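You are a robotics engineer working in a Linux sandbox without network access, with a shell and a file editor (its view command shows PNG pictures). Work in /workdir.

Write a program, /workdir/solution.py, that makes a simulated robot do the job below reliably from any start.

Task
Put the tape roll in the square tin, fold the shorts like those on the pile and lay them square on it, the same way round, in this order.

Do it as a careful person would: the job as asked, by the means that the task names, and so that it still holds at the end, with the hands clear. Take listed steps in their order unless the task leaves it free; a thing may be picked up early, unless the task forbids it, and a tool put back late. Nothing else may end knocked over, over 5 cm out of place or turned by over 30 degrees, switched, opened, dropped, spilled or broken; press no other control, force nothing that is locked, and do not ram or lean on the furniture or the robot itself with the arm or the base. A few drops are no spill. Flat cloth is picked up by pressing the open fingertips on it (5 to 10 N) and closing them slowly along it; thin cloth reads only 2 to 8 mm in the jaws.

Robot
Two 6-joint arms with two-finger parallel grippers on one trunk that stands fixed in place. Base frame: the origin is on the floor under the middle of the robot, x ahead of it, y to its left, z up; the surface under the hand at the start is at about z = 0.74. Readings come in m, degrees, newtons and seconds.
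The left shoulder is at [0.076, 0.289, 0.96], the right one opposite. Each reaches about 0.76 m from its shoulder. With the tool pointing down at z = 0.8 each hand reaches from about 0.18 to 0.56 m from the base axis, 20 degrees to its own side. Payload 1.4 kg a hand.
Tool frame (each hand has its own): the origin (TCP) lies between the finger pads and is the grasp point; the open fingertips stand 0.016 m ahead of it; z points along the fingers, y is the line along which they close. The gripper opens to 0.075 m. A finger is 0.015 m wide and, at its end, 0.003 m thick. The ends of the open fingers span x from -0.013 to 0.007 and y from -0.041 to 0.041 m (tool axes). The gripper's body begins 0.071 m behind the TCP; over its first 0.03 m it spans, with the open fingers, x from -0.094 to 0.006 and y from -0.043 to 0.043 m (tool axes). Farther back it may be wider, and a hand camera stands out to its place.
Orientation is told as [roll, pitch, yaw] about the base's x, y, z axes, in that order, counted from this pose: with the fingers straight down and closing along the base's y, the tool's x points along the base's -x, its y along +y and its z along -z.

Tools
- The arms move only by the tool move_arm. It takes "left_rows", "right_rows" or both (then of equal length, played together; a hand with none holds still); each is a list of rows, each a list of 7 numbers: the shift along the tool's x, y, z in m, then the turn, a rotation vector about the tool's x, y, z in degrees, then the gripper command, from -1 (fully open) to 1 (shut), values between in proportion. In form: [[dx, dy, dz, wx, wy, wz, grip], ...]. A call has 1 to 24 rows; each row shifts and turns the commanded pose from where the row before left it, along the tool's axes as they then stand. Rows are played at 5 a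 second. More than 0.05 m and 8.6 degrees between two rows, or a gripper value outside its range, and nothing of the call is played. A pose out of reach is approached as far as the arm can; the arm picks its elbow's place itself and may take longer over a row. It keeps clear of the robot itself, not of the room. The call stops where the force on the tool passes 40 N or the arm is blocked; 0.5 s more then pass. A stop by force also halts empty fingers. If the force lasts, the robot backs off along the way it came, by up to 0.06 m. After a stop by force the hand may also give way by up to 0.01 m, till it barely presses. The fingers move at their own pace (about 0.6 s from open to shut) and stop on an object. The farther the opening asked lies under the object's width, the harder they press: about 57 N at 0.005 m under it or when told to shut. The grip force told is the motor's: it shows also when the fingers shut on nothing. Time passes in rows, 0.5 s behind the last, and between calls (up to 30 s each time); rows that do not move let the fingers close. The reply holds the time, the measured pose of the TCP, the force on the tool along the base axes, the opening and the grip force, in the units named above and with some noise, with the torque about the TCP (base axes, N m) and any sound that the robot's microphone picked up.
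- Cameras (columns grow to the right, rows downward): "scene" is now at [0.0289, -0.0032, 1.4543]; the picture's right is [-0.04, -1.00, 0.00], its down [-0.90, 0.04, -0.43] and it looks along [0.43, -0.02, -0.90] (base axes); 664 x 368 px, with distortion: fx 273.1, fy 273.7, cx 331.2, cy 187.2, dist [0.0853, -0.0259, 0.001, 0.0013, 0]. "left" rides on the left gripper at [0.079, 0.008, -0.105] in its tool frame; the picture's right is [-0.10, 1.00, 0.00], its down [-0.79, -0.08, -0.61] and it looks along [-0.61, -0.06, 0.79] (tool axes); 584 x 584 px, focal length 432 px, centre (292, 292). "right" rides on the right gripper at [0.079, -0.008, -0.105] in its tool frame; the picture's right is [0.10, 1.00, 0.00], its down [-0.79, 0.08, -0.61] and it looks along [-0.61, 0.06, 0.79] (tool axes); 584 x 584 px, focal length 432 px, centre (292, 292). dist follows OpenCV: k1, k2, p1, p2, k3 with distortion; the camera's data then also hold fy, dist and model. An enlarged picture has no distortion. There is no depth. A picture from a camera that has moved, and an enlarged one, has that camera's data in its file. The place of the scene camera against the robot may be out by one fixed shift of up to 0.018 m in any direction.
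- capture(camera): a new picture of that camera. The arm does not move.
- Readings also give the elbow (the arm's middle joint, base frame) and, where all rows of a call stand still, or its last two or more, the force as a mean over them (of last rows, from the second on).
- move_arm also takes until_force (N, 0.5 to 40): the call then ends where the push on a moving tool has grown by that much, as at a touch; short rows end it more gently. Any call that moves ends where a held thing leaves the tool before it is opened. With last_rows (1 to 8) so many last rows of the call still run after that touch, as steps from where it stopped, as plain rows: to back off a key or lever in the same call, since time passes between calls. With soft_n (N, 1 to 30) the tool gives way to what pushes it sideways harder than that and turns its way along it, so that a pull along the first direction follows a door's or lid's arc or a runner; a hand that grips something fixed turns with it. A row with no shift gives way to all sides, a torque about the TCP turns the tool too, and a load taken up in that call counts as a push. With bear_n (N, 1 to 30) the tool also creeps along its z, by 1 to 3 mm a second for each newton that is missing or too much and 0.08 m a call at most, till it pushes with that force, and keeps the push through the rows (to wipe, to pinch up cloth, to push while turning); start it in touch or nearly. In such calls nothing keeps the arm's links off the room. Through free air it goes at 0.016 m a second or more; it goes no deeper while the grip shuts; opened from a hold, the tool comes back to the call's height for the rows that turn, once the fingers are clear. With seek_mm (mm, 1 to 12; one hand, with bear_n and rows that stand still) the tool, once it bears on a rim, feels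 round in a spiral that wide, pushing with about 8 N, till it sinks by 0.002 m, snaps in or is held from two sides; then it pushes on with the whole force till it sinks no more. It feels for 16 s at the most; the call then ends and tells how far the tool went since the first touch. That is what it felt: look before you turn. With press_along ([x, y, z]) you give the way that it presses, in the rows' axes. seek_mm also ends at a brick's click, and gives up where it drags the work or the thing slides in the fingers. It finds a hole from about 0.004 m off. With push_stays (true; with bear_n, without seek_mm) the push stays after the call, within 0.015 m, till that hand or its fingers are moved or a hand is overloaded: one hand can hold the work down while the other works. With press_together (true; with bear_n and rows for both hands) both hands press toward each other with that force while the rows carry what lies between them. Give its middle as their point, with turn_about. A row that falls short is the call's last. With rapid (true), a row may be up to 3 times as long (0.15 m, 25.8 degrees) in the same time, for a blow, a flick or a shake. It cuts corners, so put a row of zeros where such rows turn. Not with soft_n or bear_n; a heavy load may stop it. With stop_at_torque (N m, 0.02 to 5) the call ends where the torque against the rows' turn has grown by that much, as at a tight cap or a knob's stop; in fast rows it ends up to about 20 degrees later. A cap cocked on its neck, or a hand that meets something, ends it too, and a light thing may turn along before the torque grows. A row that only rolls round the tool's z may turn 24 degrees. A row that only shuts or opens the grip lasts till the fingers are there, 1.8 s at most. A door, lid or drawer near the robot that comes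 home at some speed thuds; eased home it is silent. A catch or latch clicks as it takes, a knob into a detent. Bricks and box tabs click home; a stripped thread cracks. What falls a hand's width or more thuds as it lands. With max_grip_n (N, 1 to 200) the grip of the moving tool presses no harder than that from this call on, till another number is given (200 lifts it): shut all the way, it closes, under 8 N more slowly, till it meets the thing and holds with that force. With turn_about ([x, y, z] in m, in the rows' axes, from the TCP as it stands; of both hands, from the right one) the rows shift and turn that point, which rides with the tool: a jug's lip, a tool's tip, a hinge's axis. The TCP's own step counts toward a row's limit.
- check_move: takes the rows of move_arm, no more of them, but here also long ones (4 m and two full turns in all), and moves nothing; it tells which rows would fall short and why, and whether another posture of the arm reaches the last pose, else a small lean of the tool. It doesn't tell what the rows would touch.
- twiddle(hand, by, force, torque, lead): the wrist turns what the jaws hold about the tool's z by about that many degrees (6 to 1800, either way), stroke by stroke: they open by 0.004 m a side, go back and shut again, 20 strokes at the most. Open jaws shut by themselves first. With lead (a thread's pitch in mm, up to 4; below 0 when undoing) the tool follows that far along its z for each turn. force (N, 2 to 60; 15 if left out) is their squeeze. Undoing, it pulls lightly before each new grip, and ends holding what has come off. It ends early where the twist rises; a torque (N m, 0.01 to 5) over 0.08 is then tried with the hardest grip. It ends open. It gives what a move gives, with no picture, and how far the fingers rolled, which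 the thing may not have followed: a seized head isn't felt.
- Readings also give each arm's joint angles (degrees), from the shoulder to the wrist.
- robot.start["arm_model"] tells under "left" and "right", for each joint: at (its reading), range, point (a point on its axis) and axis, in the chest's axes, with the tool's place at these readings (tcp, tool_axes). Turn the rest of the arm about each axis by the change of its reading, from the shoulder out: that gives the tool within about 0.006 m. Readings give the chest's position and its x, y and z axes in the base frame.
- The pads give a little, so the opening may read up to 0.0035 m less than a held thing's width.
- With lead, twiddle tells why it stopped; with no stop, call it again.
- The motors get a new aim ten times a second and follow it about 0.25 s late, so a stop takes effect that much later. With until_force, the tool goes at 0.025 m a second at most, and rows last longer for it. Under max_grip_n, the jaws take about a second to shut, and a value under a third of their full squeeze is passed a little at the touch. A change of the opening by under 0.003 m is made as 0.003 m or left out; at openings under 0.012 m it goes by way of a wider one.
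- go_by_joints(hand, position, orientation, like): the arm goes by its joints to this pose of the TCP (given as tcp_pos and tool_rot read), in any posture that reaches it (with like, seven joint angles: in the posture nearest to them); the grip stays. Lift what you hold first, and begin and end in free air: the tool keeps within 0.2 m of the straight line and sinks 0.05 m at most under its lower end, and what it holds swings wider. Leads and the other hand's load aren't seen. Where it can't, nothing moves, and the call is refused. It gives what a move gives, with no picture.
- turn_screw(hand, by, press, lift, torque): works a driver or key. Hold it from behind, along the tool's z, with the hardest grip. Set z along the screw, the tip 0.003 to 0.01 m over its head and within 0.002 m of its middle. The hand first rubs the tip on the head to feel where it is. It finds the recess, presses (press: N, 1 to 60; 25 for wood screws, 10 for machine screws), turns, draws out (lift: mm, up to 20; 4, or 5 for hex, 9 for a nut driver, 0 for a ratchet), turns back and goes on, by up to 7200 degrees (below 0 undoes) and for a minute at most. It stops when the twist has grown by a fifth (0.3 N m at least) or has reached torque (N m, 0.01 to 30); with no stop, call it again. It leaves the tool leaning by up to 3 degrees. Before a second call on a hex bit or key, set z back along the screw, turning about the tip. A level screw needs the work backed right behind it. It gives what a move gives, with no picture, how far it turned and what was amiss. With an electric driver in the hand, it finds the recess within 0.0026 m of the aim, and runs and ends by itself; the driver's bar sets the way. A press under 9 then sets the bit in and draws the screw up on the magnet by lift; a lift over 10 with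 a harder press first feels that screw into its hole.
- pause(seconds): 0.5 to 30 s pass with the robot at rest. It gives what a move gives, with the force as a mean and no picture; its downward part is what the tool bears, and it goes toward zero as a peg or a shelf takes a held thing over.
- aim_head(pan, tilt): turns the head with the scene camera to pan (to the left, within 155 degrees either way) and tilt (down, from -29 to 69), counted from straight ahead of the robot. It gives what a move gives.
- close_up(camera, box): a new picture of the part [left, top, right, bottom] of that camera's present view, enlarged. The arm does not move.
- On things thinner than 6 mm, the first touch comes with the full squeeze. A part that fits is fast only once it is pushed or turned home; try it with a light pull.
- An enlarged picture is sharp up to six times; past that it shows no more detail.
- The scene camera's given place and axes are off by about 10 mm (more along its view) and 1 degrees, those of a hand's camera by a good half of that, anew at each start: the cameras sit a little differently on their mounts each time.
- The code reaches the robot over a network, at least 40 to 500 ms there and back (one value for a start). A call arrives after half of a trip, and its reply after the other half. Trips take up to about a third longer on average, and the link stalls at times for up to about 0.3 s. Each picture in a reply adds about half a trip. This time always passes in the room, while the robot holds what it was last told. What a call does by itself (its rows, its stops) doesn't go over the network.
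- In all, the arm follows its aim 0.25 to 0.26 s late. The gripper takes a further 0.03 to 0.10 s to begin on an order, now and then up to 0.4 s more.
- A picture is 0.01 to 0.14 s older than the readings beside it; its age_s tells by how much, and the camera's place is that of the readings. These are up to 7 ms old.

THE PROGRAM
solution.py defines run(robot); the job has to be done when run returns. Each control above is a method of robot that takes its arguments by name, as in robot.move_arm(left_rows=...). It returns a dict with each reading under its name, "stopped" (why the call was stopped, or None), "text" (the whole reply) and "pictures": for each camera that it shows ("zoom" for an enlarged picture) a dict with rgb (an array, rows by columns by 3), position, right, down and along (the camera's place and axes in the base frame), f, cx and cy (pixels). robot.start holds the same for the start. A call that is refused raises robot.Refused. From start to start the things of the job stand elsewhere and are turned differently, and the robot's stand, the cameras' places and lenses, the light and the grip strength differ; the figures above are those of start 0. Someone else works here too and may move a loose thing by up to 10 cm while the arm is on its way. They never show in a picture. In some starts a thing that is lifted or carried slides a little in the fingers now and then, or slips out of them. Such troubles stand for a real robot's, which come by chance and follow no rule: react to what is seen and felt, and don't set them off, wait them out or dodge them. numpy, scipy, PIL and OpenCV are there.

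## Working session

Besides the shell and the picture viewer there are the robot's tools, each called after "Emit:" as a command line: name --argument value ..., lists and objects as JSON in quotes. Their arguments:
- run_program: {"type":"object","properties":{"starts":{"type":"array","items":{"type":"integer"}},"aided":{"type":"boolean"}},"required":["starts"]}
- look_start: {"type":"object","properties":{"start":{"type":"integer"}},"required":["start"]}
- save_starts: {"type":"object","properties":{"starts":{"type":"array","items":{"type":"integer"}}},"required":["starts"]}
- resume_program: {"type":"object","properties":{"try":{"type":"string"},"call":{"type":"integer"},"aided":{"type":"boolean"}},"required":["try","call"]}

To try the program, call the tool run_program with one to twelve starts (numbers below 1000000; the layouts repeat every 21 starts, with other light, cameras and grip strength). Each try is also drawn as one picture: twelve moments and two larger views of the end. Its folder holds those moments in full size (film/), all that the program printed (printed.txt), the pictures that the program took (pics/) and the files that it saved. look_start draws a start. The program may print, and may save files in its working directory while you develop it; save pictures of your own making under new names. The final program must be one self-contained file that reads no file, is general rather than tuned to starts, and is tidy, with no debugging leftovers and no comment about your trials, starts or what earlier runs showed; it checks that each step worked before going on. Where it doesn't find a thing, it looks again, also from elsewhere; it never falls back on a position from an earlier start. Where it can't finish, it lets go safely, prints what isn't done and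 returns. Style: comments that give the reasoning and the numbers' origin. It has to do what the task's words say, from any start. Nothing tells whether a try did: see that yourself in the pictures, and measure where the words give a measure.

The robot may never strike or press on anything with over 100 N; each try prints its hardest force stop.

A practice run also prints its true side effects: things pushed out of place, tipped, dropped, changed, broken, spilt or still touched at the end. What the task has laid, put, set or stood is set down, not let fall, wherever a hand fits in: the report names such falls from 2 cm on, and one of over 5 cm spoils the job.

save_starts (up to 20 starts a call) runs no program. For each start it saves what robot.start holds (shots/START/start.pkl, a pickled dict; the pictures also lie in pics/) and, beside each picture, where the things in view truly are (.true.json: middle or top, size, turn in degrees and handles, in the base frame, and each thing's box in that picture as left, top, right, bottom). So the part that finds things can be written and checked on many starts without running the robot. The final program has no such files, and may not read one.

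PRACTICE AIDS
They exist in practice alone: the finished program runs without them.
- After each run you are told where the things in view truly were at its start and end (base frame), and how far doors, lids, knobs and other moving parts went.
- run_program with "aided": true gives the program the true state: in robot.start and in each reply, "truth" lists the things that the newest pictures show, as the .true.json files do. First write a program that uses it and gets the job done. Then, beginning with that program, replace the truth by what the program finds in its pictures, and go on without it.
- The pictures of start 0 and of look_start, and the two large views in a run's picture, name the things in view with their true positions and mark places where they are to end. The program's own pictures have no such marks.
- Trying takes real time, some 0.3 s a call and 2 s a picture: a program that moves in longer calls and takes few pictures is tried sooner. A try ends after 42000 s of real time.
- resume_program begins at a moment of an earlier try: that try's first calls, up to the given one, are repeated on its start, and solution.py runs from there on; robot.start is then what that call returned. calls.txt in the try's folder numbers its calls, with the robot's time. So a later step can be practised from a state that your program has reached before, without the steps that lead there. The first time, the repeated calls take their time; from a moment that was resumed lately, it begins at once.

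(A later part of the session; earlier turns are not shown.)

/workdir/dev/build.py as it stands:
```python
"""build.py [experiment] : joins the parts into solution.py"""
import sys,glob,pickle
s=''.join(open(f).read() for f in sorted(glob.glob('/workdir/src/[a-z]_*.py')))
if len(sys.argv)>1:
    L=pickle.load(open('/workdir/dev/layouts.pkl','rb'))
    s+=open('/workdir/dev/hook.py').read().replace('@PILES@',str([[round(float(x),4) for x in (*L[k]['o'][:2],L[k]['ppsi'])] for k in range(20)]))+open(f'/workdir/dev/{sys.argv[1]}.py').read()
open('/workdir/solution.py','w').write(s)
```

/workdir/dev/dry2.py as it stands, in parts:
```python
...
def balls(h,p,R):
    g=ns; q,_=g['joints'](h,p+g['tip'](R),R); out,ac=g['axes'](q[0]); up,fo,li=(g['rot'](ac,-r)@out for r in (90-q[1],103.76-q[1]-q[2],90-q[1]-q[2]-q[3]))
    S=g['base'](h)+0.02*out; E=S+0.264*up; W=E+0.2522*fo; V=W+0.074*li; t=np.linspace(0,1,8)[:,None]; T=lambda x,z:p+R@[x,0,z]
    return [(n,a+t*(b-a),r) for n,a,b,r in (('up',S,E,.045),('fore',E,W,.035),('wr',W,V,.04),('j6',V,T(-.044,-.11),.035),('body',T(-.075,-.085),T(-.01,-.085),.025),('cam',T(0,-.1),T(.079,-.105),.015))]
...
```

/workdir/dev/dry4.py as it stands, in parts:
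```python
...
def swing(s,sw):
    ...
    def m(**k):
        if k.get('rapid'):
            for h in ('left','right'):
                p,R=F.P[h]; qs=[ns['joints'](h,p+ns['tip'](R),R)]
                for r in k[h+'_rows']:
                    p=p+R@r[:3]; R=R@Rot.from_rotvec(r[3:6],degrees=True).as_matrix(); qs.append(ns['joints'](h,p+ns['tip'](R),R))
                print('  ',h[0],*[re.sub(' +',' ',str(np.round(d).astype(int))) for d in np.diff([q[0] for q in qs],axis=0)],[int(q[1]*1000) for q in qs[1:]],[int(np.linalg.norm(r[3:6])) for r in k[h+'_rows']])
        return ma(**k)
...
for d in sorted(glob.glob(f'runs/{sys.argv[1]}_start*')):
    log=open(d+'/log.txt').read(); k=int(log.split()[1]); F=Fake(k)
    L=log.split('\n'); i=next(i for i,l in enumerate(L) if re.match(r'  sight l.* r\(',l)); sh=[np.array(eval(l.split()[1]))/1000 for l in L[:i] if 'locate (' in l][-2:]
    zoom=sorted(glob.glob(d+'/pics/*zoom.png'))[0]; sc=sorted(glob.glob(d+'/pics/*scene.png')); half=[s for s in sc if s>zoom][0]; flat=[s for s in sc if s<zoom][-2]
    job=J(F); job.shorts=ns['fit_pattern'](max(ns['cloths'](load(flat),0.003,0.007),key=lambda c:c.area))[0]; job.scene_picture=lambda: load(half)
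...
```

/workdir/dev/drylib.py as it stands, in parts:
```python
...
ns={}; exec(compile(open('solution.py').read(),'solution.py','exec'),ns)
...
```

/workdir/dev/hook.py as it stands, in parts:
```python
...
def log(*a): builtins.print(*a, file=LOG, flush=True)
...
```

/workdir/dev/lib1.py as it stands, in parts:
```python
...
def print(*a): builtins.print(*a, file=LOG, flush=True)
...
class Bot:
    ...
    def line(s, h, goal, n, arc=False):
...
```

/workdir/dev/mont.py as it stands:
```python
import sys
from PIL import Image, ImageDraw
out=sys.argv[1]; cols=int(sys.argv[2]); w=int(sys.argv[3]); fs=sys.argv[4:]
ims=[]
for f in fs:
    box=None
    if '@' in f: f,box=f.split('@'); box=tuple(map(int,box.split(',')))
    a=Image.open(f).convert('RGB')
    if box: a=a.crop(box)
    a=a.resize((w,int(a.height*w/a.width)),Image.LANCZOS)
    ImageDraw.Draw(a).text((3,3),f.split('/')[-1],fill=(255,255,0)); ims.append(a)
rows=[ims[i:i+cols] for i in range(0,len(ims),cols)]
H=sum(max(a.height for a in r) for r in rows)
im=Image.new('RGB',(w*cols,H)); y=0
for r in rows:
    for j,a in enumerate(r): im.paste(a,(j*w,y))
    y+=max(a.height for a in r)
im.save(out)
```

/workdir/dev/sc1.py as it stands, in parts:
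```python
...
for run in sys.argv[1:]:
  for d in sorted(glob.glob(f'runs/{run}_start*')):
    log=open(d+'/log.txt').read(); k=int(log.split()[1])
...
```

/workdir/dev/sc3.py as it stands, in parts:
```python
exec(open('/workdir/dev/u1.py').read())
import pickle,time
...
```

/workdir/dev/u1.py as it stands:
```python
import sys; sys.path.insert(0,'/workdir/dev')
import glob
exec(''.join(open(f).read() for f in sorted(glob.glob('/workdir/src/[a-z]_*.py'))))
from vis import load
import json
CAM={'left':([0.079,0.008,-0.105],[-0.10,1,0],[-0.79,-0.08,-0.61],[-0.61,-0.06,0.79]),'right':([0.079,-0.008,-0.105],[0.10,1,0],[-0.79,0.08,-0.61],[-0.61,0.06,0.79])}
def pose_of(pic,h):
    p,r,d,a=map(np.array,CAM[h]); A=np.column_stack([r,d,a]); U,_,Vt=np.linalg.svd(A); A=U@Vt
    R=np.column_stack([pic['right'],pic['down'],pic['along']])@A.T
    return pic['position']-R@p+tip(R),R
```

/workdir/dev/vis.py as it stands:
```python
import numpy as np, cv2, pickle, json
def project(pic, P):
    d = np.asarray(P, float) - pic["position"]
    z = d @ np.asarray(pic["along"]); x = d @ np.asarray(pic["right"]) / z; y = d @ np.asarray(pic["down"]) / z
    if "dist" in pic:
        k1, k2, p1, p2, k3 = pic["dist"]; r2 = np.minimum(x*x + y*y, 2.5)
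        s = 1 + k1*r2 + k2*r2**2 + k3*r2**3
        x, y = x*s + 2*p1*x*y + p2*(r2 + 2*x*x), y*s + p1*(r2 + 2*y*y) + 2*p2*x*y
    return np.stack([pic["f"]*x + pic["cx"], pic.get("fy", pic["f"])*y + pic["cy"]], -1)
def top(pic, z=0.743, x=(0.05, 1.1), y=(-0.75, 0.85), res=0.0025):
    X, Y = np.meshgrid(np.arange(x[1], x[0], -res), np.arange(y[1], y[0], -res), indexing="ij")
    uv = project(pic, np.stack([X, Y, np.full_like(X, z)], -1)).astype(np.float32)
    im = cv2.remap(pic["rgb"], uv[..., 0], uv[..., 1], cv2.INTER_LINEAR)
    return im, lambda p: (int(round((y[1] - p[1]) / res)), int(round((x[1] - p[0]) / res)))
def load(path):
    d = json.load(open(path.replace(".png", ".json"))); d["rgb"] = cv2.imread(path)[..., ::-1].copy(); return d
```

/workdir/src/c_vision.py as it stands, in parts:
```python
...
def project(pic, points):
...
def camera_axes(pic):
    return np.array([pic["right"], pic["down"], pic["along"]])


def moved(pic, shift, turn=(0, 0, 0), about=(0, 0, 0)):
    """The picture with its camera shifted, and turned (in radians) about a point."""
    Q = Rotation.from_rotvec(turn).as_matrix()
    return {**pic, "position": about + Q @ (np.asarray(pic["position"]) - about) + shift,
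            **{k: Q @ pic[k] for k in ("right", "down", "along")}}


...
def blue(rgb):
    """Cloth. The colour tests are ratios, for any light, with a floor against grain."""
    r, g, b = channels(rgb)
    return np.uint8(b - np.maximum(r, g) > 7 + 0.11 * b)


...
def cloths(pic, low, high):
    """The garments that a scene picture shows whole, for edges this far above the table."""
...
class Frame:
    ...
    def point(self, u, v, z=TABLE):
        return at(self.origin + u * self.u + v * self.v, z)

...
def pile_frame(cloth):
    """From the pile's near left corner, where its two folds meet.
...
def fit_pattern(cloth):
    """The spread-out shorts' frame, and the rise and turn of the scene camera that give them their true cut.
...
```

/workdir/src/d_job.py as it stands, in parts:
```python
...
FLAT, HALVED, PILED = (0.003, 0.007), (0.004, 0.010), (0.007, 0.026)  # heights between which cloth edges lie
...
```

```bash
cd /workdir; sed -E 's/ F=\[[^]]*\]//g' runs/030_start181/log.txt | grep -v locate | cut -c1-170 | head -48; for d in runs/029_start* runs/030_start*; do echo -n "${d: -3} "; grep -m1 -B1 -A1 "pinch l.* r w" $d/log.txt | sed -E 's/ F=\[[^]]*\]//g; s/.* r\(/r(/; s/.* r w/w/' | tr '\n' ' '; echo; done
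```

```text
pile 13 0.4332 -0.1883 20.5391
  mount -5 [-0.2  0.1 -0.1] {'l': '(-3,3,12)', 'r': '(-5,-2,8)'}
  pick True (363,-112,746) 0.0499
  place (375,-376,751) 0.0476 41.5
  withdraw 48
  sight l(0,-14,-0)(-1,0,3)
  sight l(9,11,-2)(0,-0,4)
  pinch l w=5.1 d=(2,-0,4) r=[ 0 -1  0]
folded HL(-0.4,-32.8,1.8) HR(0.2,-31.9,0.1) WR(47.8,-19.3,0.5) WL(45.8,-18.4,1.5) N(46.5,-2.0,3.9) top 0.788 0.51 w (750,747)
  sight l(-4,-1,-4)(-3,-1,1) r(1,-32,24)(-0,-4,-4)
  sight l(10,6,-1)(-3,2,1) r(21,34,11)(2,-4,-1)
  pinch l w=4.4 d=(27,2,1) r=[-1  2  0] r w=2.1 d=(33,3,-6) r=[0 1 1]
  pinch r w=4.1 d=(33,3,-6) r=[0 1 0]
notch 4.0
up HL(4.4,-29.1,3.4) HR(0.3,-29.6,0.8) WR(47.6,-19.1,0.5) WL(45.1,-20.0,1.2) N(46.3,-2.0,3.3) top 0.81 0.46 w (44,41)
  pinch r w=3.9 d=(31,2,-7) r=[0 2 0]
notch -5.5
up HL(5.6,-30.7,2.5) HR(0.4,-29.4,0.8) WR(47.7,-19.1,0.5) WL(45.1,-20.0,1.1) N(46.4,-1.6,2.9) top 0.811 0.47 w (44,39)
  pinch r w=6.2 d=(30,13,-6) r=[2 2 1]
notch 1.5
up HL(9.7,-32.8,0.8) HR(0.4,-29.4,0.9) WR(47.7,-19.1,0.5) WL(45.4,-20.3,1.1) N(46.4,-1.8,2.8) top 0.811 0.47 w (44,62)
  withdraw 187 the fingers don't get hold of both legs
  sight l(-7,-0,-3)(-3,-1,1) r(4,-35,26)(-1,-5,-4)
  sight l(10,7,-0)(-2,-0,2) r(7,34,5)(3,-6,1)
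  pinch l w=8.7 d=(21,2,1) r=[-1  4  0] r w=8.0 d=(31,7,-1) r=[1 1 0]
notch 13.5
up HL(11.6,-30.2,2.0) HR(0.7,-25.6,1.2) WR(47.6,-18.8,0.5) WL(45.5,-19.9,1.2) N(45.9,-1.3,2.8) top 0.823 0.44 w (85,78)
  pinch r w=8.7 d=(33,9,-1) r=[1 1 1]
notch 15.5
up HL(14.5,-28.3,1.5) HR(0.8,-25.3,1.2) WR(47.5,-18.8,0.5) WL(45.4,-19.9,1.2) N(45.9,-1.2,2.7) top 0.823 0.43 w (85,87)
  pinch r w=8.5 d=(28,5,-3) r=[1 2 0]
notch 0.5
up HL(15.7,-27.3,1.8) HR(0.9,-25.0,1.1) WR(47.5,-18.8,0.5) WL(45.4,-19.9,1.2) N(46.0,-1.2,2.6) top 0.824 0.43 w (85,83)
  pinch r w=9.2 d=(29,17,1) r=[3 1 1]
notch 11.0
up HL(17.4,-27.7,4.5) HR(0.7,-24.8,1.0) WR(47.4,-18.8,0.5) WL(44.9,-20.4,1.0) N(46.0,-1.6,2.7) top 0.824 0.43 w (85,92)
  withdraw 281 the fingers don't get hold of both legs
  sight l(-8,-3,-3)(-3,-1,1) r(5,-37,20)(0,-4,-3)
  sight l(6,3,-4)(-1,1,2) r(21,23,6)(2,-5,0)
  pinch l w=9.7 d=(27,-1,5) r=[-2  3  0] r w=7.1 d=(33,6,-2) r=[1 0 0]
notch 12.0
up HL(20.8,-27.4,3.6) HR(1.1,-22.4,1.3) WR(46.9,-18.1,0.5) WL(44.5,-19.7,1.2) N(44.7,-0.8,2.7) top 0.837 0.41 w (97,71)
  pinch r w=7.1 d=(34,8,-2) r=[1 0 0]
notch 20.5
up HL(20.0,-27.9,3.4) HR(1.1,-22.3,1.0) WR(46.7,-18.2,0.5) WL(44.2,-19.9,1.0) N(44.7,-1.0,2.7) top 0.837 0.41 w (97,69)
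  pinch r w=7.4 d=(29,3,-3) r=[0 2 0]
notch -3.0
up HL(20.0,-27.9,3.9) HR(1.0,-22.1,0.9) WR(46.6,-18.1,0.5) WL(44.1,-19.9,1.0) N(44.6,-0.9,2.7) top 0.837 0.4 w (97,74)
147 r(-15,-8,-8)(-1,0,0) w=7.3 d=(12,-1,1) r=[ 1  6 -1] notch 97.5 
148 r(-8,2,9)(3,-2,1) w=7.7 d=(26,-4,-8) r=[0 3 0] notch 67.0 
149 r(-9,-10,1)(0,-0,1) w=6.8 d=(14,-2,-5) r=[2 5 1] notch 58.0 
150 r(17,-10,-4)(1,-2,-1) w=7.0 d=(11,-1,1) r=[1 6 0] notch 97.5 
152 r(5,-19,6)(2,0,-1) w=7.8 d=(8,-5,-8) r=[0 6 0] notch 80.5 
153 r(11,-5,-3)(-0,-0,2) w=8.1 d=(19,1,-1) r=[ 0  4 -1] notch 149.0 
155 r(-5,-24,-0)(3,1,-1) w=6.2 d=(7,10,-8) r=[2 7 2] notch 110.0 
158 r(25,6,6)(0,-1,-3) w=7.6 d=(14,-2,-8) r=[0 5 0] notch 50.5 
160 r(19,33,12)(3,-4,0) w=7.9 d=(34,4,-6) r=[1 1 0] notch 9.0 
162 r(-5,-5,-3)(-1,-1,-4) w=7.5 d=(11,-2,-2) r=[2 5 0] notch 88.0 
164 r(9,0,-0)(0,4,-6) w=7.6 d=(14,-3,-2) r=[1 5 0] notch 110.0 
165 r(-6,11,-1)(-1,1,-6) w=4.2 d=(14,-2,-2) r=[0 5 0] notch 67.5 
168 r(-14,-20,-8)(-2,1,-3) w=7.8 d=(19,-2,1) r=[ 1  4 -1] notch 81.5 
171 r(-0,-1,0)(1,-2,1) w=6.2 d=(23,0,-2) r=[1 3 0] notch 128.0 
172 r(5,-9,-3)(-2,-1,-1) w=6.1 d=(10,-1,-4) r=[1 6 0] notch 51.0 
174 r(9,15,-3)(-0,-2,2) w=4.2 d=(8,-2,-3) r=[ 0  7 -1] notch 77.5 
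176 r(-20,9,-0)(2,-0,-1) w=5.1 d=(1,11,-8) r=[2 9 2] notch 103.5 
177 
178 r(15,1,5)(2,-0,-2) w=7.4 d=(17,-3,-6) r=[0 4 0] notch 101.5 
180 r(0,2,4)(2,-1,-2) w=7.3 d=(5,2,-9) r=[1 8 0] notch 72.5 
181 r(21,34,11)(2,-4,-1) w=2.1 d=(33,3,-6) r=[0 1 1] w=4.1 d=(33,3,-6) r=[0 1 0] 
182 r(13,-10,1)(-1,-0,-4) w=7.7 d=(22,-2,-5) r=[0 4 0] notch 88.0 
184 r(-5,-11,-1)(-2,0,-2) w=6.2 d=(5,-2,-3) r=[1 7 0] notch 158.5 
187 r(4,-8,-4)(-1,-3,2) w=6.0 d=(10,6,-7) r=[3 8 1] notch 73.5 
```

```bash
cd /workdir; d=runs/030_start181; z=($(ls $d/pics/*zoom.png)); n=$(basename ${z[1]} | cut -c1-3); r=$(printf "%03d" $((10#$n-1))); d2=runs/030_start178; z2=($(ls $d2/pics/*zoom.png)); n2=$(basename ${z2[1]} | cut -c1-3); r2=$(printf "%03d" $((10#$n2-1))); ls runs/030_start172/film; python dev/mont.py m0.png 3 500 ${z[0]} ${z[1]} $d/pics/${r}_right.png ${z2[0]} ${z2[1]} $d2/pics/${r2}_right.png
```

```text
00_0s.png
01_10s.png
02_27s.png
03_41s.png
04_53s.png
05_74s.png
06_81s.png
07_102s.png
08_119s.png
09_138s.png
10_153s.png
11_166s.png
```

View /workdir/m0.png

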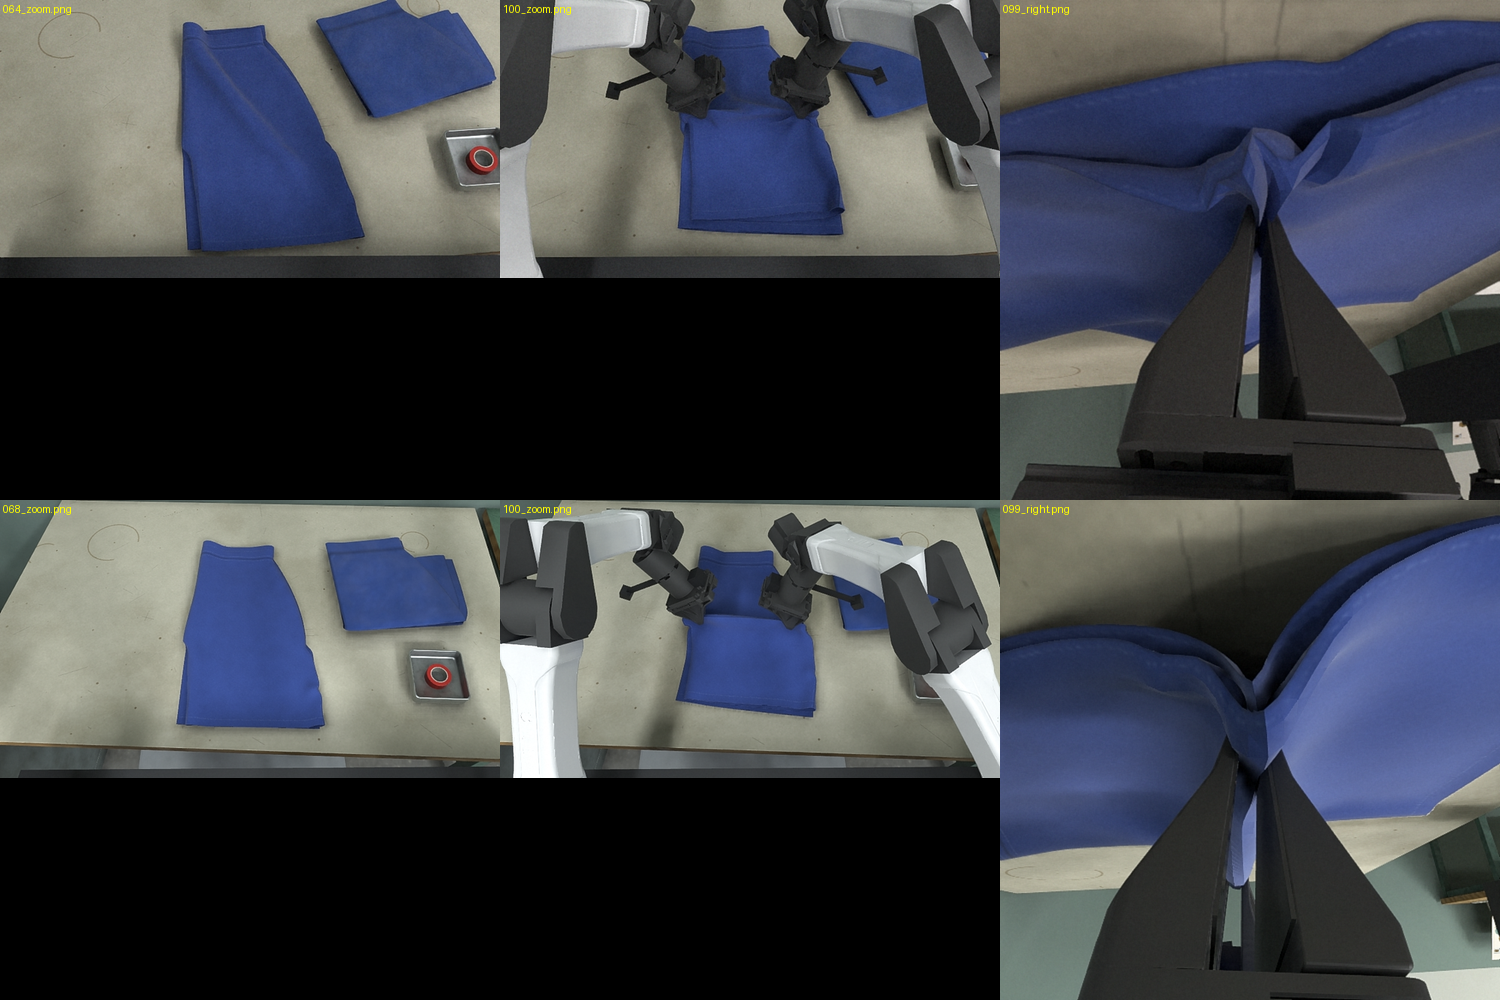

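```bash
cd /workdir; for d in runs/030_start*; do echo -n "${d: -3} "; grep -m1 -B1 "^folded" $d/log.txt | sed -E 's/ F=\[[^]]*\]//g; s/ 0.5. w .*//' | tr '\n' ' '; echo; done; cat > dev/dry5.py <<'E'
s=open('dev/dry4.py').read()
s=s.replace("                print('  ',h[0],*[re.sub","                B=balls(h,p,R); print('  ',h[0],'z',R[:,2].round(2),'x',R[:,0].round(2),'tip %.3f'%((p+ns['tip'](R))[2]-0.772),'body %.3f'%(min((p+R@[x,y,z])[2] for x in (-.094,.006) for y in (-.043,.043) for z in (-.071,-.101))-0.772),*['%s %.3f'%(n,a[:,2].min()-r-0.772) for n,a,r in B if n in('cam','wr','fore')],int(qs[-1][1]*1000))\n                0 and print('  ',h[0],*[re.sub")
s=s.replace("log=open(d+'/log.txt').read();","log=open(d+'/log.txt').read()\n    if 'folded' not in log: continue\n    pass;")
exec(s)
E
python dev/build.py; python dev/dry5.py 030
```

```text
168   pinch l w=2.3 d=(-1,-7,-0) r=[-1  1  0] folded HL(1.6,-32.0,1.8) HR(0.2,-31.9,0.2) WR(48.1,-19.7,0.5) WL(48.0,-17.6,1.2) N(47.7,-0.1,1.2) top 0.769 
171   pinch l w=5.5 d=(-0,-9,4) r=[-2  0  1] folded HL(1.1,-31.5,2.0) HR(0.2,-31.8,0.2) WR(48.0,-19.6,0.4) WL(47.2,-18.3,1.3) N(47.5,-0.4,1.8) top 0.772 0.5 w (750,746) 
172   pinch l w=2.6 d=(-2,-9,-0) r=[-2  1  0] folded HL(0.7,-31.1,2.2) HR(0.1,-31.8,0.2) WR(48.0,-19.7,0.4) WL(47.3,-17.9,1.3) N(47.5,-0.3,1.9) top 0.773 
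174   pinch l w=3.9 d=(2,-9,10) r=[-2  0  1] folded HL(3.9,-31.9,3.4) HR(0.1,-31.8,0.4) WR(48.0,-19.8,0.4) WL(48.5,-17.3,1.0) N(47.7,-0.1,1.4) top 0.774 
176   pinch l w=2.7 d=(3,-7,3) r=[-2  0  0] folded HL(0.9,-31.7,2.5) HR(0.1,-31.8,0.2) WR(48.1,-19.7,0.4) WL(47.4,-18.7,1.4) N(47.4,-0.7,2.2) top 0.774 0.5 w (745,745) 
177 
178   pinch l w=2.3 d=(4,-2,0) r=[ 0 -1  0] folded HL(0.6,-32.7,1.7) HR(0.1,-31.8,0.2) WR(47.9,-19.4,0.4) WL(46.8,-19.5,1.2) N(47.3,-1.3,2.6) top 0.772 0.5 w (749,749) 
180   pinch l w=2.9 d=(1,-5,1) r=[-2 -1  1] folded HL(1.3,-32.1,1.7) HR(0.3,-31.8,0.2) WR(47.7,-19.0,0.5) WL(47.1,-17.4,1.3) N(46.9,0.4,1.5) top 0.77 
181   pinch l w=5.1 d=(2,-0,4) r=[ 0 -1  0] folded HL(-0.4,-32.8,1.8) HR(0.2,-31.9,0.1) WR(47.8,-19.3,0.5) WL(45.8,-18.4,1.5) N(46.5,-2.0,3.9) top 0.788 
182   pinch l w=1.9 d=(2,2,1) r=[0 0 0] folded HL(0.5,-32.6,1.5) HR(0.3,-31.8,0.2) WR(48.0,-19.3,0.4) WL(46.6,-19.3,1.1) N(47.3,-1.2,2.5) top 0.772 
184   pinch l w=4.8 d=(1,-4,3) r=[-1  0  0] folded HL(0.4,-32.0,1.8) HR(0.2,-31.8,0.2) WR(47.9,-19.6,0.4) WL(47.4,-18.8,1.1) N(47.5,-0.7,2.0) top 0.771 0.5 w (749,746) 
187   pinch l w=3.6 d=(-1,5,2) r=[1 0 0] folded HL(-0.0,-30.2,1.5) HR(0.1,-31.8,0.3) WR(48.0,-19.8,0.5) WL(47.5,-17.9,1.6) N(47.9,-0.1,1.1) top 0.767 
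runs/030_start168 0
   l z [ 0.71 -0.67 -0.22] x [ 0.67  0.74 -0.06] tip 0.060 body 0.037 fore 0.085 wr 0.064 cam 0.067 505
   r z [ 0.75  0.48 -0.46] x [ 0.42 -0.88 -0.22] tip 0.040 body 0.043 fore 0.145 wr 0.095 cam 0.064 393
runs/030_start171 3
   l z [ 0.66 -0.71 -0.23] x [ 0.72  0.69 -0.06] tip 0.047 body 0.025 fore 0.073 wr 0.051 cam 0.055 505
   r z [ 0.76  0.47 -0.46] x [ 0.42 -0.88 -0.22] tip 0.059 body 0.062 fore 0.168 wr 0.114 cam 0.083 370
runs/030_start172 4
   l z [ 0.71 -0.64 -0.31] x [ 0.64  0.76 -0.1 ] tip 0.037 body 0.023 fore 0.086 wr 0.058 cam 0.052 505
   r z [ 0.85  0.27 -0.46] x [ 0.18 -0.96 -0.22] tip 0.042 body 0.045 fore 0.137 wr 0.097 cam 0.066 348
runs/030_start174 6
   l z [ 0.64 -0.75 -0.19] x [ 0.76  0.65 -0.02] tip 0.052 body 0.026 fore 0.067 wr 0.048 cam 0.058 505
   r z [ 0.7   0.56 -0.44] x [ 0.54 -0.82 -0.19] tip 0.029 body 0.030 fore 0.135 wr 0.079 cam 0.054 424
runs/030_start176 8
   l z [ 0.86 -0.44 -0.26] x [ 0.43  0.9  -0.08] tip 0.043 body 0.024 fore 0.079 wr 0.055 cam 0.054 505
   r z [ 0.86  0.49 -0.15] x [ 0.39 -0.81 -0.43] tip 0.054 body 0.030 fore 0.082 wr 0.064 cam 0.027 491
runs/030_start178 10
   l z [ 0.81 -0.46 -0.37] x [ 0.42  0.89 -0.18] tip 0.064 body 0.057 fore 0.134 wr 0.101 cam 0.081 490
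   r z [ 0.71  0.53 -0.46] x [ 0.49 -0.85 -0.22] tip 0.059 body 0.062 fore 0.165 wr 0.114 cam 0.083 378
runs/030_start180 12
   l z [ 0.71 -0.66 -0.24] x [ 0.67  0.74 -0.06] tip 0.056 body 0.035 fore 0.086 wr 0.063 cam 0.066 501
   r z [ 0.88  0.33 -0.34] x [ 0.18 -0.9  -0.41] tip 0.050 body 0.043 fore 0.124 wr 0.092 cam 0.046 333
runs/030_start181 13
   l z [ 0.71 -0.68 -0.18] x [ 0.69  0.73 -0.06] tip 0.081 body 0.054 fore 0.096 wr 0.077 cam 0.084 491
   r z [ 0.7   0.58 -0.42] x [ 0.57 -0.8  -0.16] tip 0.080 body 0.078 fore 0.178 wr 0.124 cam 0.104 421
runs/030_start182 14
   l z [ 0.75 -0.61 -0.24] x [ 0.61  0.79 -0.09] tip 0.063 body 0.042 fore 0.094 wr 0.071 cam 0.071 491
   r z [ 0.67  0.59 -0.46] x [ 0.55 -0.8  -0.22] tip 0.050 body 0.053 fore 0.160 wr 0.105 cam 0.074 431
runs/030_start184 16
   l z [ 0.61 -0.76 -0.22] x [ 0.77  0.64 -0.05] tip 0.053 body 0.030 fore 0.077 wr 0.055 cam 0.061 491
   r z [ 0.8   0.38 -0.46] x [ 0.32 -0.92 -0.22] tip 0.043 body 0.046 fore 0.148 wr 0.098 cam 0.067 316
runs/030_start187 19
   l z [ 0.82 -0.51 -0.26] x [ 0.5   0.86 -0.08] tip 0.062 body 0.043 fore 0.097 wr 0.073 cam 0.072 501
   r z [ 0.72  0.64 -0.26] x [ 0.47 -0.73 -0.49] tip 0.042 body 0.030 fore 0.105 wr 0.075 cam 0.024 474
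```

```bash
cd /workdir; cat > dev/piles.py <<'E'
"""piles.py run idx cols res [starts] : top-down views in the pile's frame from the idx-th zooms, with the pile's first outline"""
exec(open('/workdir/dev/u1.py').read())
run=sys.argv[1]; idx=[int(i) for i in sys.argv[2].split(',')]; cols=int(sys.argv[3]); res=float(sys.argv[4]); only=sys.argv[5:]
ds=sorted(glob.glob(f'runs/{run}_start*'),key=lambda d:int(d.split('start')[1])); ims=[]
for i in idx:
  for d in ds:
    if only and d.split('start')[1] not in only: continue
    sc=sorted(glob.glob(d+'/pics/*scene.png')); zs=sorted(glob.glob(d+'/pics/*zoom.png')) or sc
    if len(zs)<abs(i): continue
    first=load(sc[1]); _,rise,turn=fit_pattern(max(cloths(moved(first,0),*FLAT),key=lambda c:c.area)); turn=camera_axes(first)@turn
    fix=lambda p: moved(p,rise*Z,turn@camera_axes(p),p['position']); first=fix(first)
    f=pile_frame(min(cloths(first,*PILED),key=lambda c:c.area))
    B,A=np.meshgrid(np.arange(0.06,-0.38,-res),np.arange(0.33,-0.06,-res)); W=f.point(0,0,0.768)+A[...,None]*f.u+B[...,None]*f.v
    top=lambda pic,dz: cv2.remap(pic['rgb'],np.float32(project(pic,W+dz*Z)),None,cv2.INTER_CUBIC)
    im=top(fix(load(zs[i])),0.016); m=blue(im)>0; im=np.clip(255*(im/255.)**1.0*170/np.median(im[...,2][m]),0,255).astype(np.uint8)
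    c=max(cv2.findContours(blue(top(first,0)),cv2.RETR_EXTERNAL,cv2.CHAIN_APPROX_NONE)[0],key=cv2.contourArea)
    for x,y in c[::3,0]: im[y,x]=(255,0,0)
    cv2.line(im,(5,25),(5+int(0.025/res),25),(255,0,0),2)
    cv2.putText(im,d.split('start')[1],(3,14),0,0.5,(255,0,0),2); ims.append(im)
while len(ims)%cols: ims.append(np.zeros_like(ims[0]))
cv2.imwrite('m0.png',np.vstack([np.hstack(ims[i:i+cols]) for i in range(0,len(ims),cols)])[...,::-1])
E
python dev/piles.py 030 -1 3 0.001 168 171 172 174 176 178 182 184 187; cat > /tmp/c.py <<'E'
import sys, numpy as np
sys.path.insert(0,'/workdir/dev'); from chain3 import *
par=np.array([[0.039,0.3,2.3,33,0.003,0.7,0.001,0.85],[0.03,0.8,1.0,25,0.008,0.7,0.005,0.5],[0.028,0.5,1.5,20,0.01,0.5,0.0,1.5],[0.033,0.5,1.5,13,0.01,0.45,0.01,1]])
def show(P):
    r,lo=sim([P]*4,par,low=True); return (r*100).round(1).tolist(),(lo*100).round(1).tolist()
for P in ([(-0.22, 0.32), (-0.09, 0.28), (0, 0.32), (0, 0.175), (0, 0.05)],[(-0.22, 0.32), (-0.09, 0.28), (0, 0.32), (0, 0.175), (0, 0.07)],[(-0.22, 0.32), (-0.09, 0.28), (0, 0.32), (0, 0.175), (0, 0.08)],[(-0.22, 0.31), (-0.09, 0.275), (0, 0.305), (0, 0.16), (0, 0.065)],[(-0.23, 0.31), (-0.1, 0.275), (0, 0.29), (0, 0.145), (0, 0.065)],[(-0.23, 0.31), (-0.1, 0.28), (0, 0.275), (0, 0.13), (0, 0.06)]): print(P,show(P))
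E
python /tmp/c.py
```

```text
[(-0.22, 0.32), (-0.09, 0.28), (0, 0.32), (0, 0.175), (0, 0.05)] ([[20.8, 10.3], [19.3, 10.5], [19.1, 10.9], [22.4, 13.1]], [4.2, 3.8, 4.4, 3.2])
[(-0.22, 0.32), (-0.09, 0.28), (0, 0.32), (0, 0.175), (0, 0.07)] ([[20.4, 9.9], [18.8, 10.0], [18.7, 10.2], [22.0, 12.6]], [4.2, 3.8, 4.4, 3.2])
[(-0.22, 0.32), (-0.09, 0.28), (0, 0.32), (0, 0.175), (0, 0.08)] ([[20.2, 9.7], [18.5, 9.6], [18.4, 9.9], [21.8, 12.3]], [4.2, 3.8, 4.4, 3.2])
[(-0.22, 0.31), (-0.09, 0.275), (0, 0.305), (0, 0.16), (0, 0.065)] ([[19.2, 10.4], [18.2, 9.9], [18.4, 10.3], [22.0, 12.9]], [3.4, 2.5, 3.4, 1.9])
[(-0.23, 0.31), (-0.1, 0.275), (0, 0.29), (0, 0.145), (0, 0.065)] ([[16.2, 10.6], [6.8, 11.0], [7.9, 11.4], [8.5, 13.3]], [1.8, 0.6, 1.4, 0.1])
[(-0.23, 0.31), (-0.1, 0.28), (0, 0.275), (0, 0.13), (0, 0.06)] ([[3.2, 11.0], [3.1, 10.8], [3.1, 9.5], [4.1, 11.7]], [0.0, 0.0, 0.0, 0.0])
```

View /workdir/m0.png

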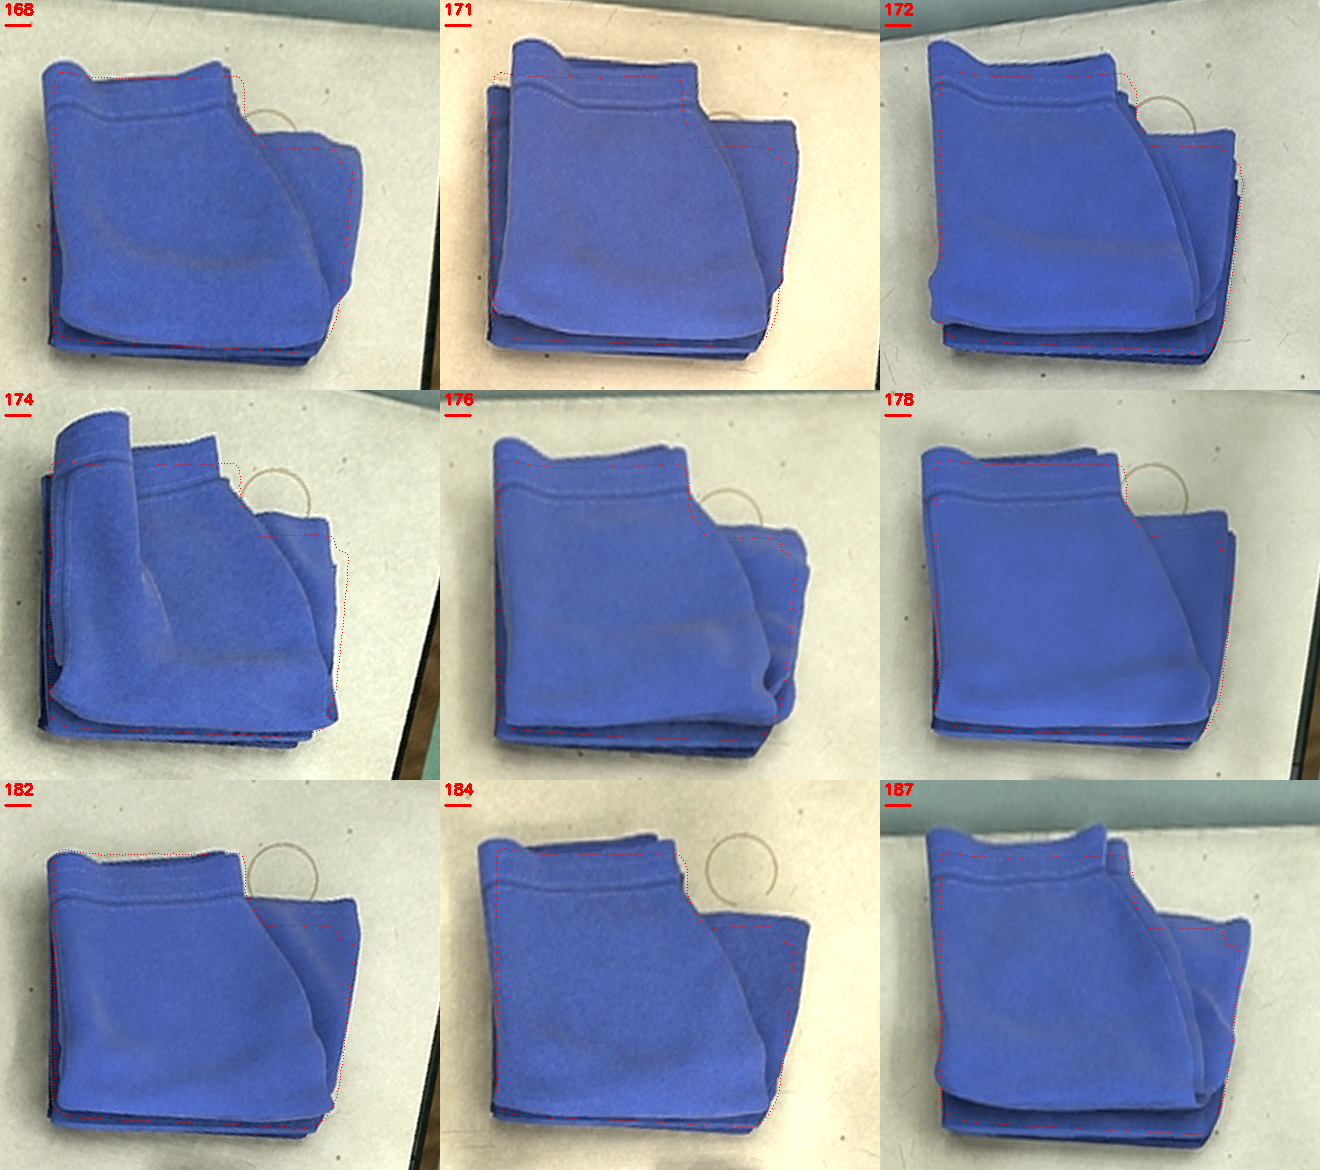

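```bash
cd /workdir; python dev/piles.py 030 -5,-4,-3,-2 2 0.0014 174 180; python - <<'E'
import cv2,numpy as np
im=cv2.imread('/workdir/m0.png'); h,w=im.shape[0]//4,im.shape[1]//2
cv2.imwrite('/workdir/m0.png',np.vstack([np.hstack([im[i*h:(i+1)*h,j*w:(j+1)*w] for i in range(4)]) for j in range(2)]))
E
tail -16 runs/030_start174/log.txt | cut -c1-170; grep -E "sight|^up|pinch" runs/030_start174/log.txt | cut -c1-170;  grep -E "sight|^up|sag" runs/030_start180/log.txt | cut -c1-170
```

```text
variant 0.0 0 0.025 0.085
    rapid 4 1.8
landed (128,-13) (64,42)
sag (-2,-3,-4) (-7,23,-14)
  waist 28
mid HL(15.3,-23.8,3.4) HR(23.2,-25.1,3.0) WR(32.5,-13.7,0.3) WL(31.5,-12.2,2.6) N(30.7,2.0,5.1) top 0.827 0.29 w (64,42)
    re (-10,1,1)
at l (64,-25,43)
    re None
at r (73,-208,33)
    re (-9,-6,-5)
at l (49,-44,23)
    re (-2,2,-1)
at r (43,-216,18)
end HL(14.2,-24.7,3.4) HR(20.2,-27.3,3.8) WR(29.7,-16.3,2.2) WL(28.1,-14.9,5.1) N(27.8,0.1,6.8) top 0.823 0.31 w (750,750)
  withdraw 196 the shorts stand out past the pile by 3 cm
  sight l(14,21,-15)(2,2,1)
  sight l(3,5,-8)(-1,1,0)
  pinch l w=3.9 d=(2,-9,10) r=[-2  0  1] F=[0 0 0 6 0 3]
  sight l(11,20,-30)(5,2,2) r(12,-2,-6)(-1,-0,0)
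  sight l(-0,26,-10)(0,4,1) r(9,15,-3)(-0,-2,2)
  pinch l w=8.7 d=(13,1,10) r=[-1  6  1] F=[0 0 0 6 0 3] r w=4.2 d=(8,-2,-3) r=[ 0  7 -1] F=[ 0 -1  2  0  0  1]
up HL(7.1,-30.0,3.8) HR(2.5,-30.7,1.2) WR(46.8,-19.3,0.5) WL(46.2,-17.4,1.9) N(45.4,-0.1,2.1) top 0.811 0.45 w (87,42)
  sight l(0,-2,-1)(1,1,-0)
  sight l(-15,9,0)(1,1,-1)
  sight l(2,6,9)(1,-1,2) r(-6,2,-1)(1,-2,2)
  sight l(-5,16,-8)(0,2,-2) r(0,2,4)(2,-1,-2)
up HL(3.9,-30.6,1.9) HR(2.7,-31.2,0.4) WR(45.7,-19.9,0.6) WL(44.7,-18.8,1.7) N(45.6,-0.6,1.8) top 0.804 0.44 w (70,73)
sag (-5,-2,-11) (-4,3,-15)
sag (1,-8,-1) (-8,4,-11)
sag (2,0,-8) (-1,7,-9)
sag (-2,-4,2) (-2,6,-11)
```

View /workdir/m0.png

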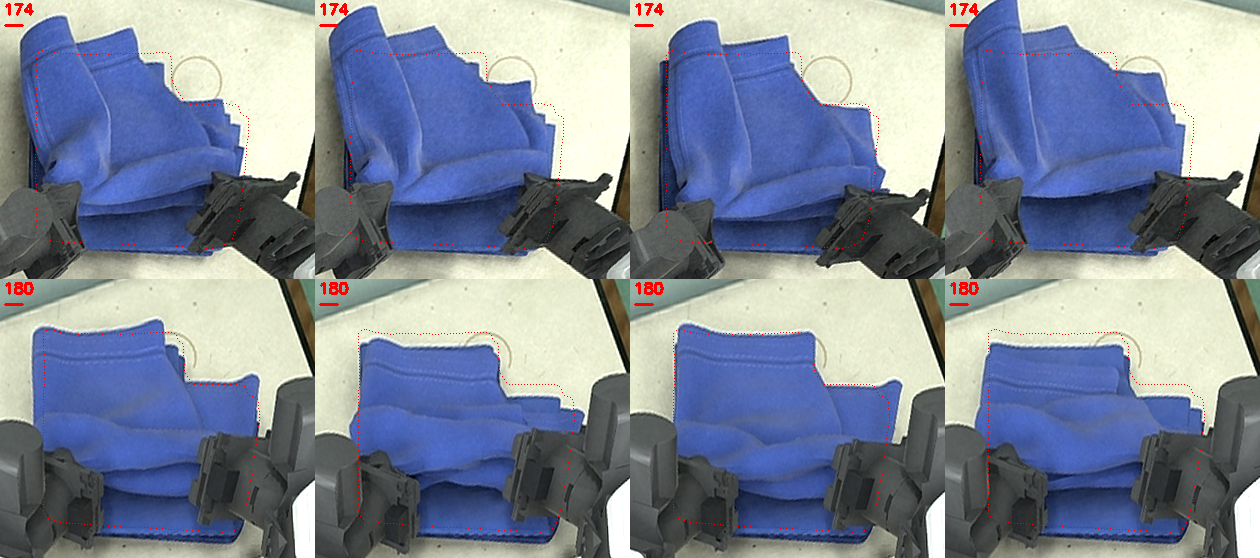

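```bash
cd /workdir; for d in runs/030_start*; do echo -n "${d: -3} "; grep -E "^sag" $d/log.txt | tail -1 | tr '\n' ' '; grep -E "^at| re " $d/log.txt | tr -s ' \n' ' '; grep -m1 "pinch l.* r w" $d/log.txt | sed -E 's/ [rF]=\[[^]]*\]//g' ; done; f=""; for s in 174 171 178; do d=runs/030_start$s; z=($(ls $d/pics/*zoom.png)); n=$(basename ${z[1]} | cut -c1-3); r=$(printf "%03d" $((10#$n-1))); l=$(ls $d/pics/*left.png | tail -2 | head -1); rr=$(ls $d/pics/*right.png | tail -2 | head -1); f="$f ${z[1]} $d/pics/${r}_right.png $l $rr"; done; python dev/mont.py m0.png 4 380 $f
```

```text
168 sag (-9,-11,-16) (-9,7,-15)  re (-2,2,-2) at l (67,-30,38) re None at r (70,-224,42) re (7,5,1) at l (58,-29,26) re (2,-0,0) at r (45,-226,22)   pinch l w=5.0 d=(19,-5,1) r w=7.8 d=(19,-2,1)
171 sag (-9,1,-15) (-13,16,-15)  re (5,-0,0) at l (78,-28,37) re (-1,-0,0) at r (68,-222,36) re (-0,4,1) at l (44,-26,27) re (-2,-1,0) at r (39,-224,24)   pinch l w=4.3 d=(22,-3,6) r w=6.2 d=(23,0,-2)
172 sag (2,-2,-13) (-7,7,-10)  re (3,-0,0) at l (76,-33,31) re (-1,-1,-0) at r (70,-238,35) re (-3,1,2) at l (41,-27,27) re (-1,-0,1) at r (42,-233,24)   pinch l w=7.0 d=(16,-7,7) r w=6.1 d=(10,-1,-4)
174 sag (-2,-3,-4) (-7,23,-14)  re (-10,1,1) at l (64,-25,43) re None at r (73,-208,33) re (-9,-6,-5) at l (49,-44,23) re (-2,2,-1) at r (43,-216,18)   pinch l w=8.7 d=(13,1,10) r w=4.2 d=(8,-2,-3)
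176 sag (-3,-3,-13) (-10,23,-10)  re (11,2,0) at l (83,-35,32) re None at r (67,-210,28) re (2,-1,-0) at l (38,-39,24) re (2,4,-0) at r (42,-209,21)   pinch l w=7.8 d=(27,2,-2) r w=5.1 d=(1,11,-8)
177 178 sag (-6,-0,-13) (-7,12,-15)  re (5,3,-0) at l (80,-27,33) re None at r (70,-217,34) re (1,5,2) at l (41,-30,27) re (0,-2,-0) at r (40,-222,22)   pinch l w=9.0 d=(22,-4,1) r w=7.4 d=(17,-3,-6)
180 sag (-2,-4,2) (-2,6,-11)  re (6,0,-1) at l (73,-25,42) re None at r (60,-227,42) re (1,5,2) at l (45,-24,30) re (2,2,0) at r (45,-229,33)   pinch l w=7.3 d=(19,-4,7) r w=7.3 d=(5,2,-9)
181   pinch l w=4.4 d=(27,2,1) r w=2.1 d=(33,3,-6)
182 sag (-5,-13,-8) (-4,9,-13)  re (6,5,0) at l (83,-27,32) re None at r (71,-224,33) re (5,6,2) at l (48,-26,28) re (1,-2,-0) at r (42,-225,24)   pinch l w=7.7 d=(23,-2,-0) r w=7.7 d=(22,-2,-5)
184 sag (-6,-1,-13) (-8,6,-10)  re (9,-0,0) at l (85,-27,31) re None at r (69,-227,32) re (5,2,2) at l (42,-26,27) re None at r (40,-227,24)   pinch l w=7.2 d=(21,-3,1) r w=6.2 d=(5,-2,-3)
187 sag (-11,4,0) (-10,5,-7)  re (10,2,1) at l (88,-22,30) re (5,-1,-2) at r (75,-238,27) re (6,-1,-2) at l (40,-30,18) re (-3,-1,-2) at r (32,-244,21)   pinch l w=3.8 d=(23,-2,5) r w=6.0 d=(10,6,-7)
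```

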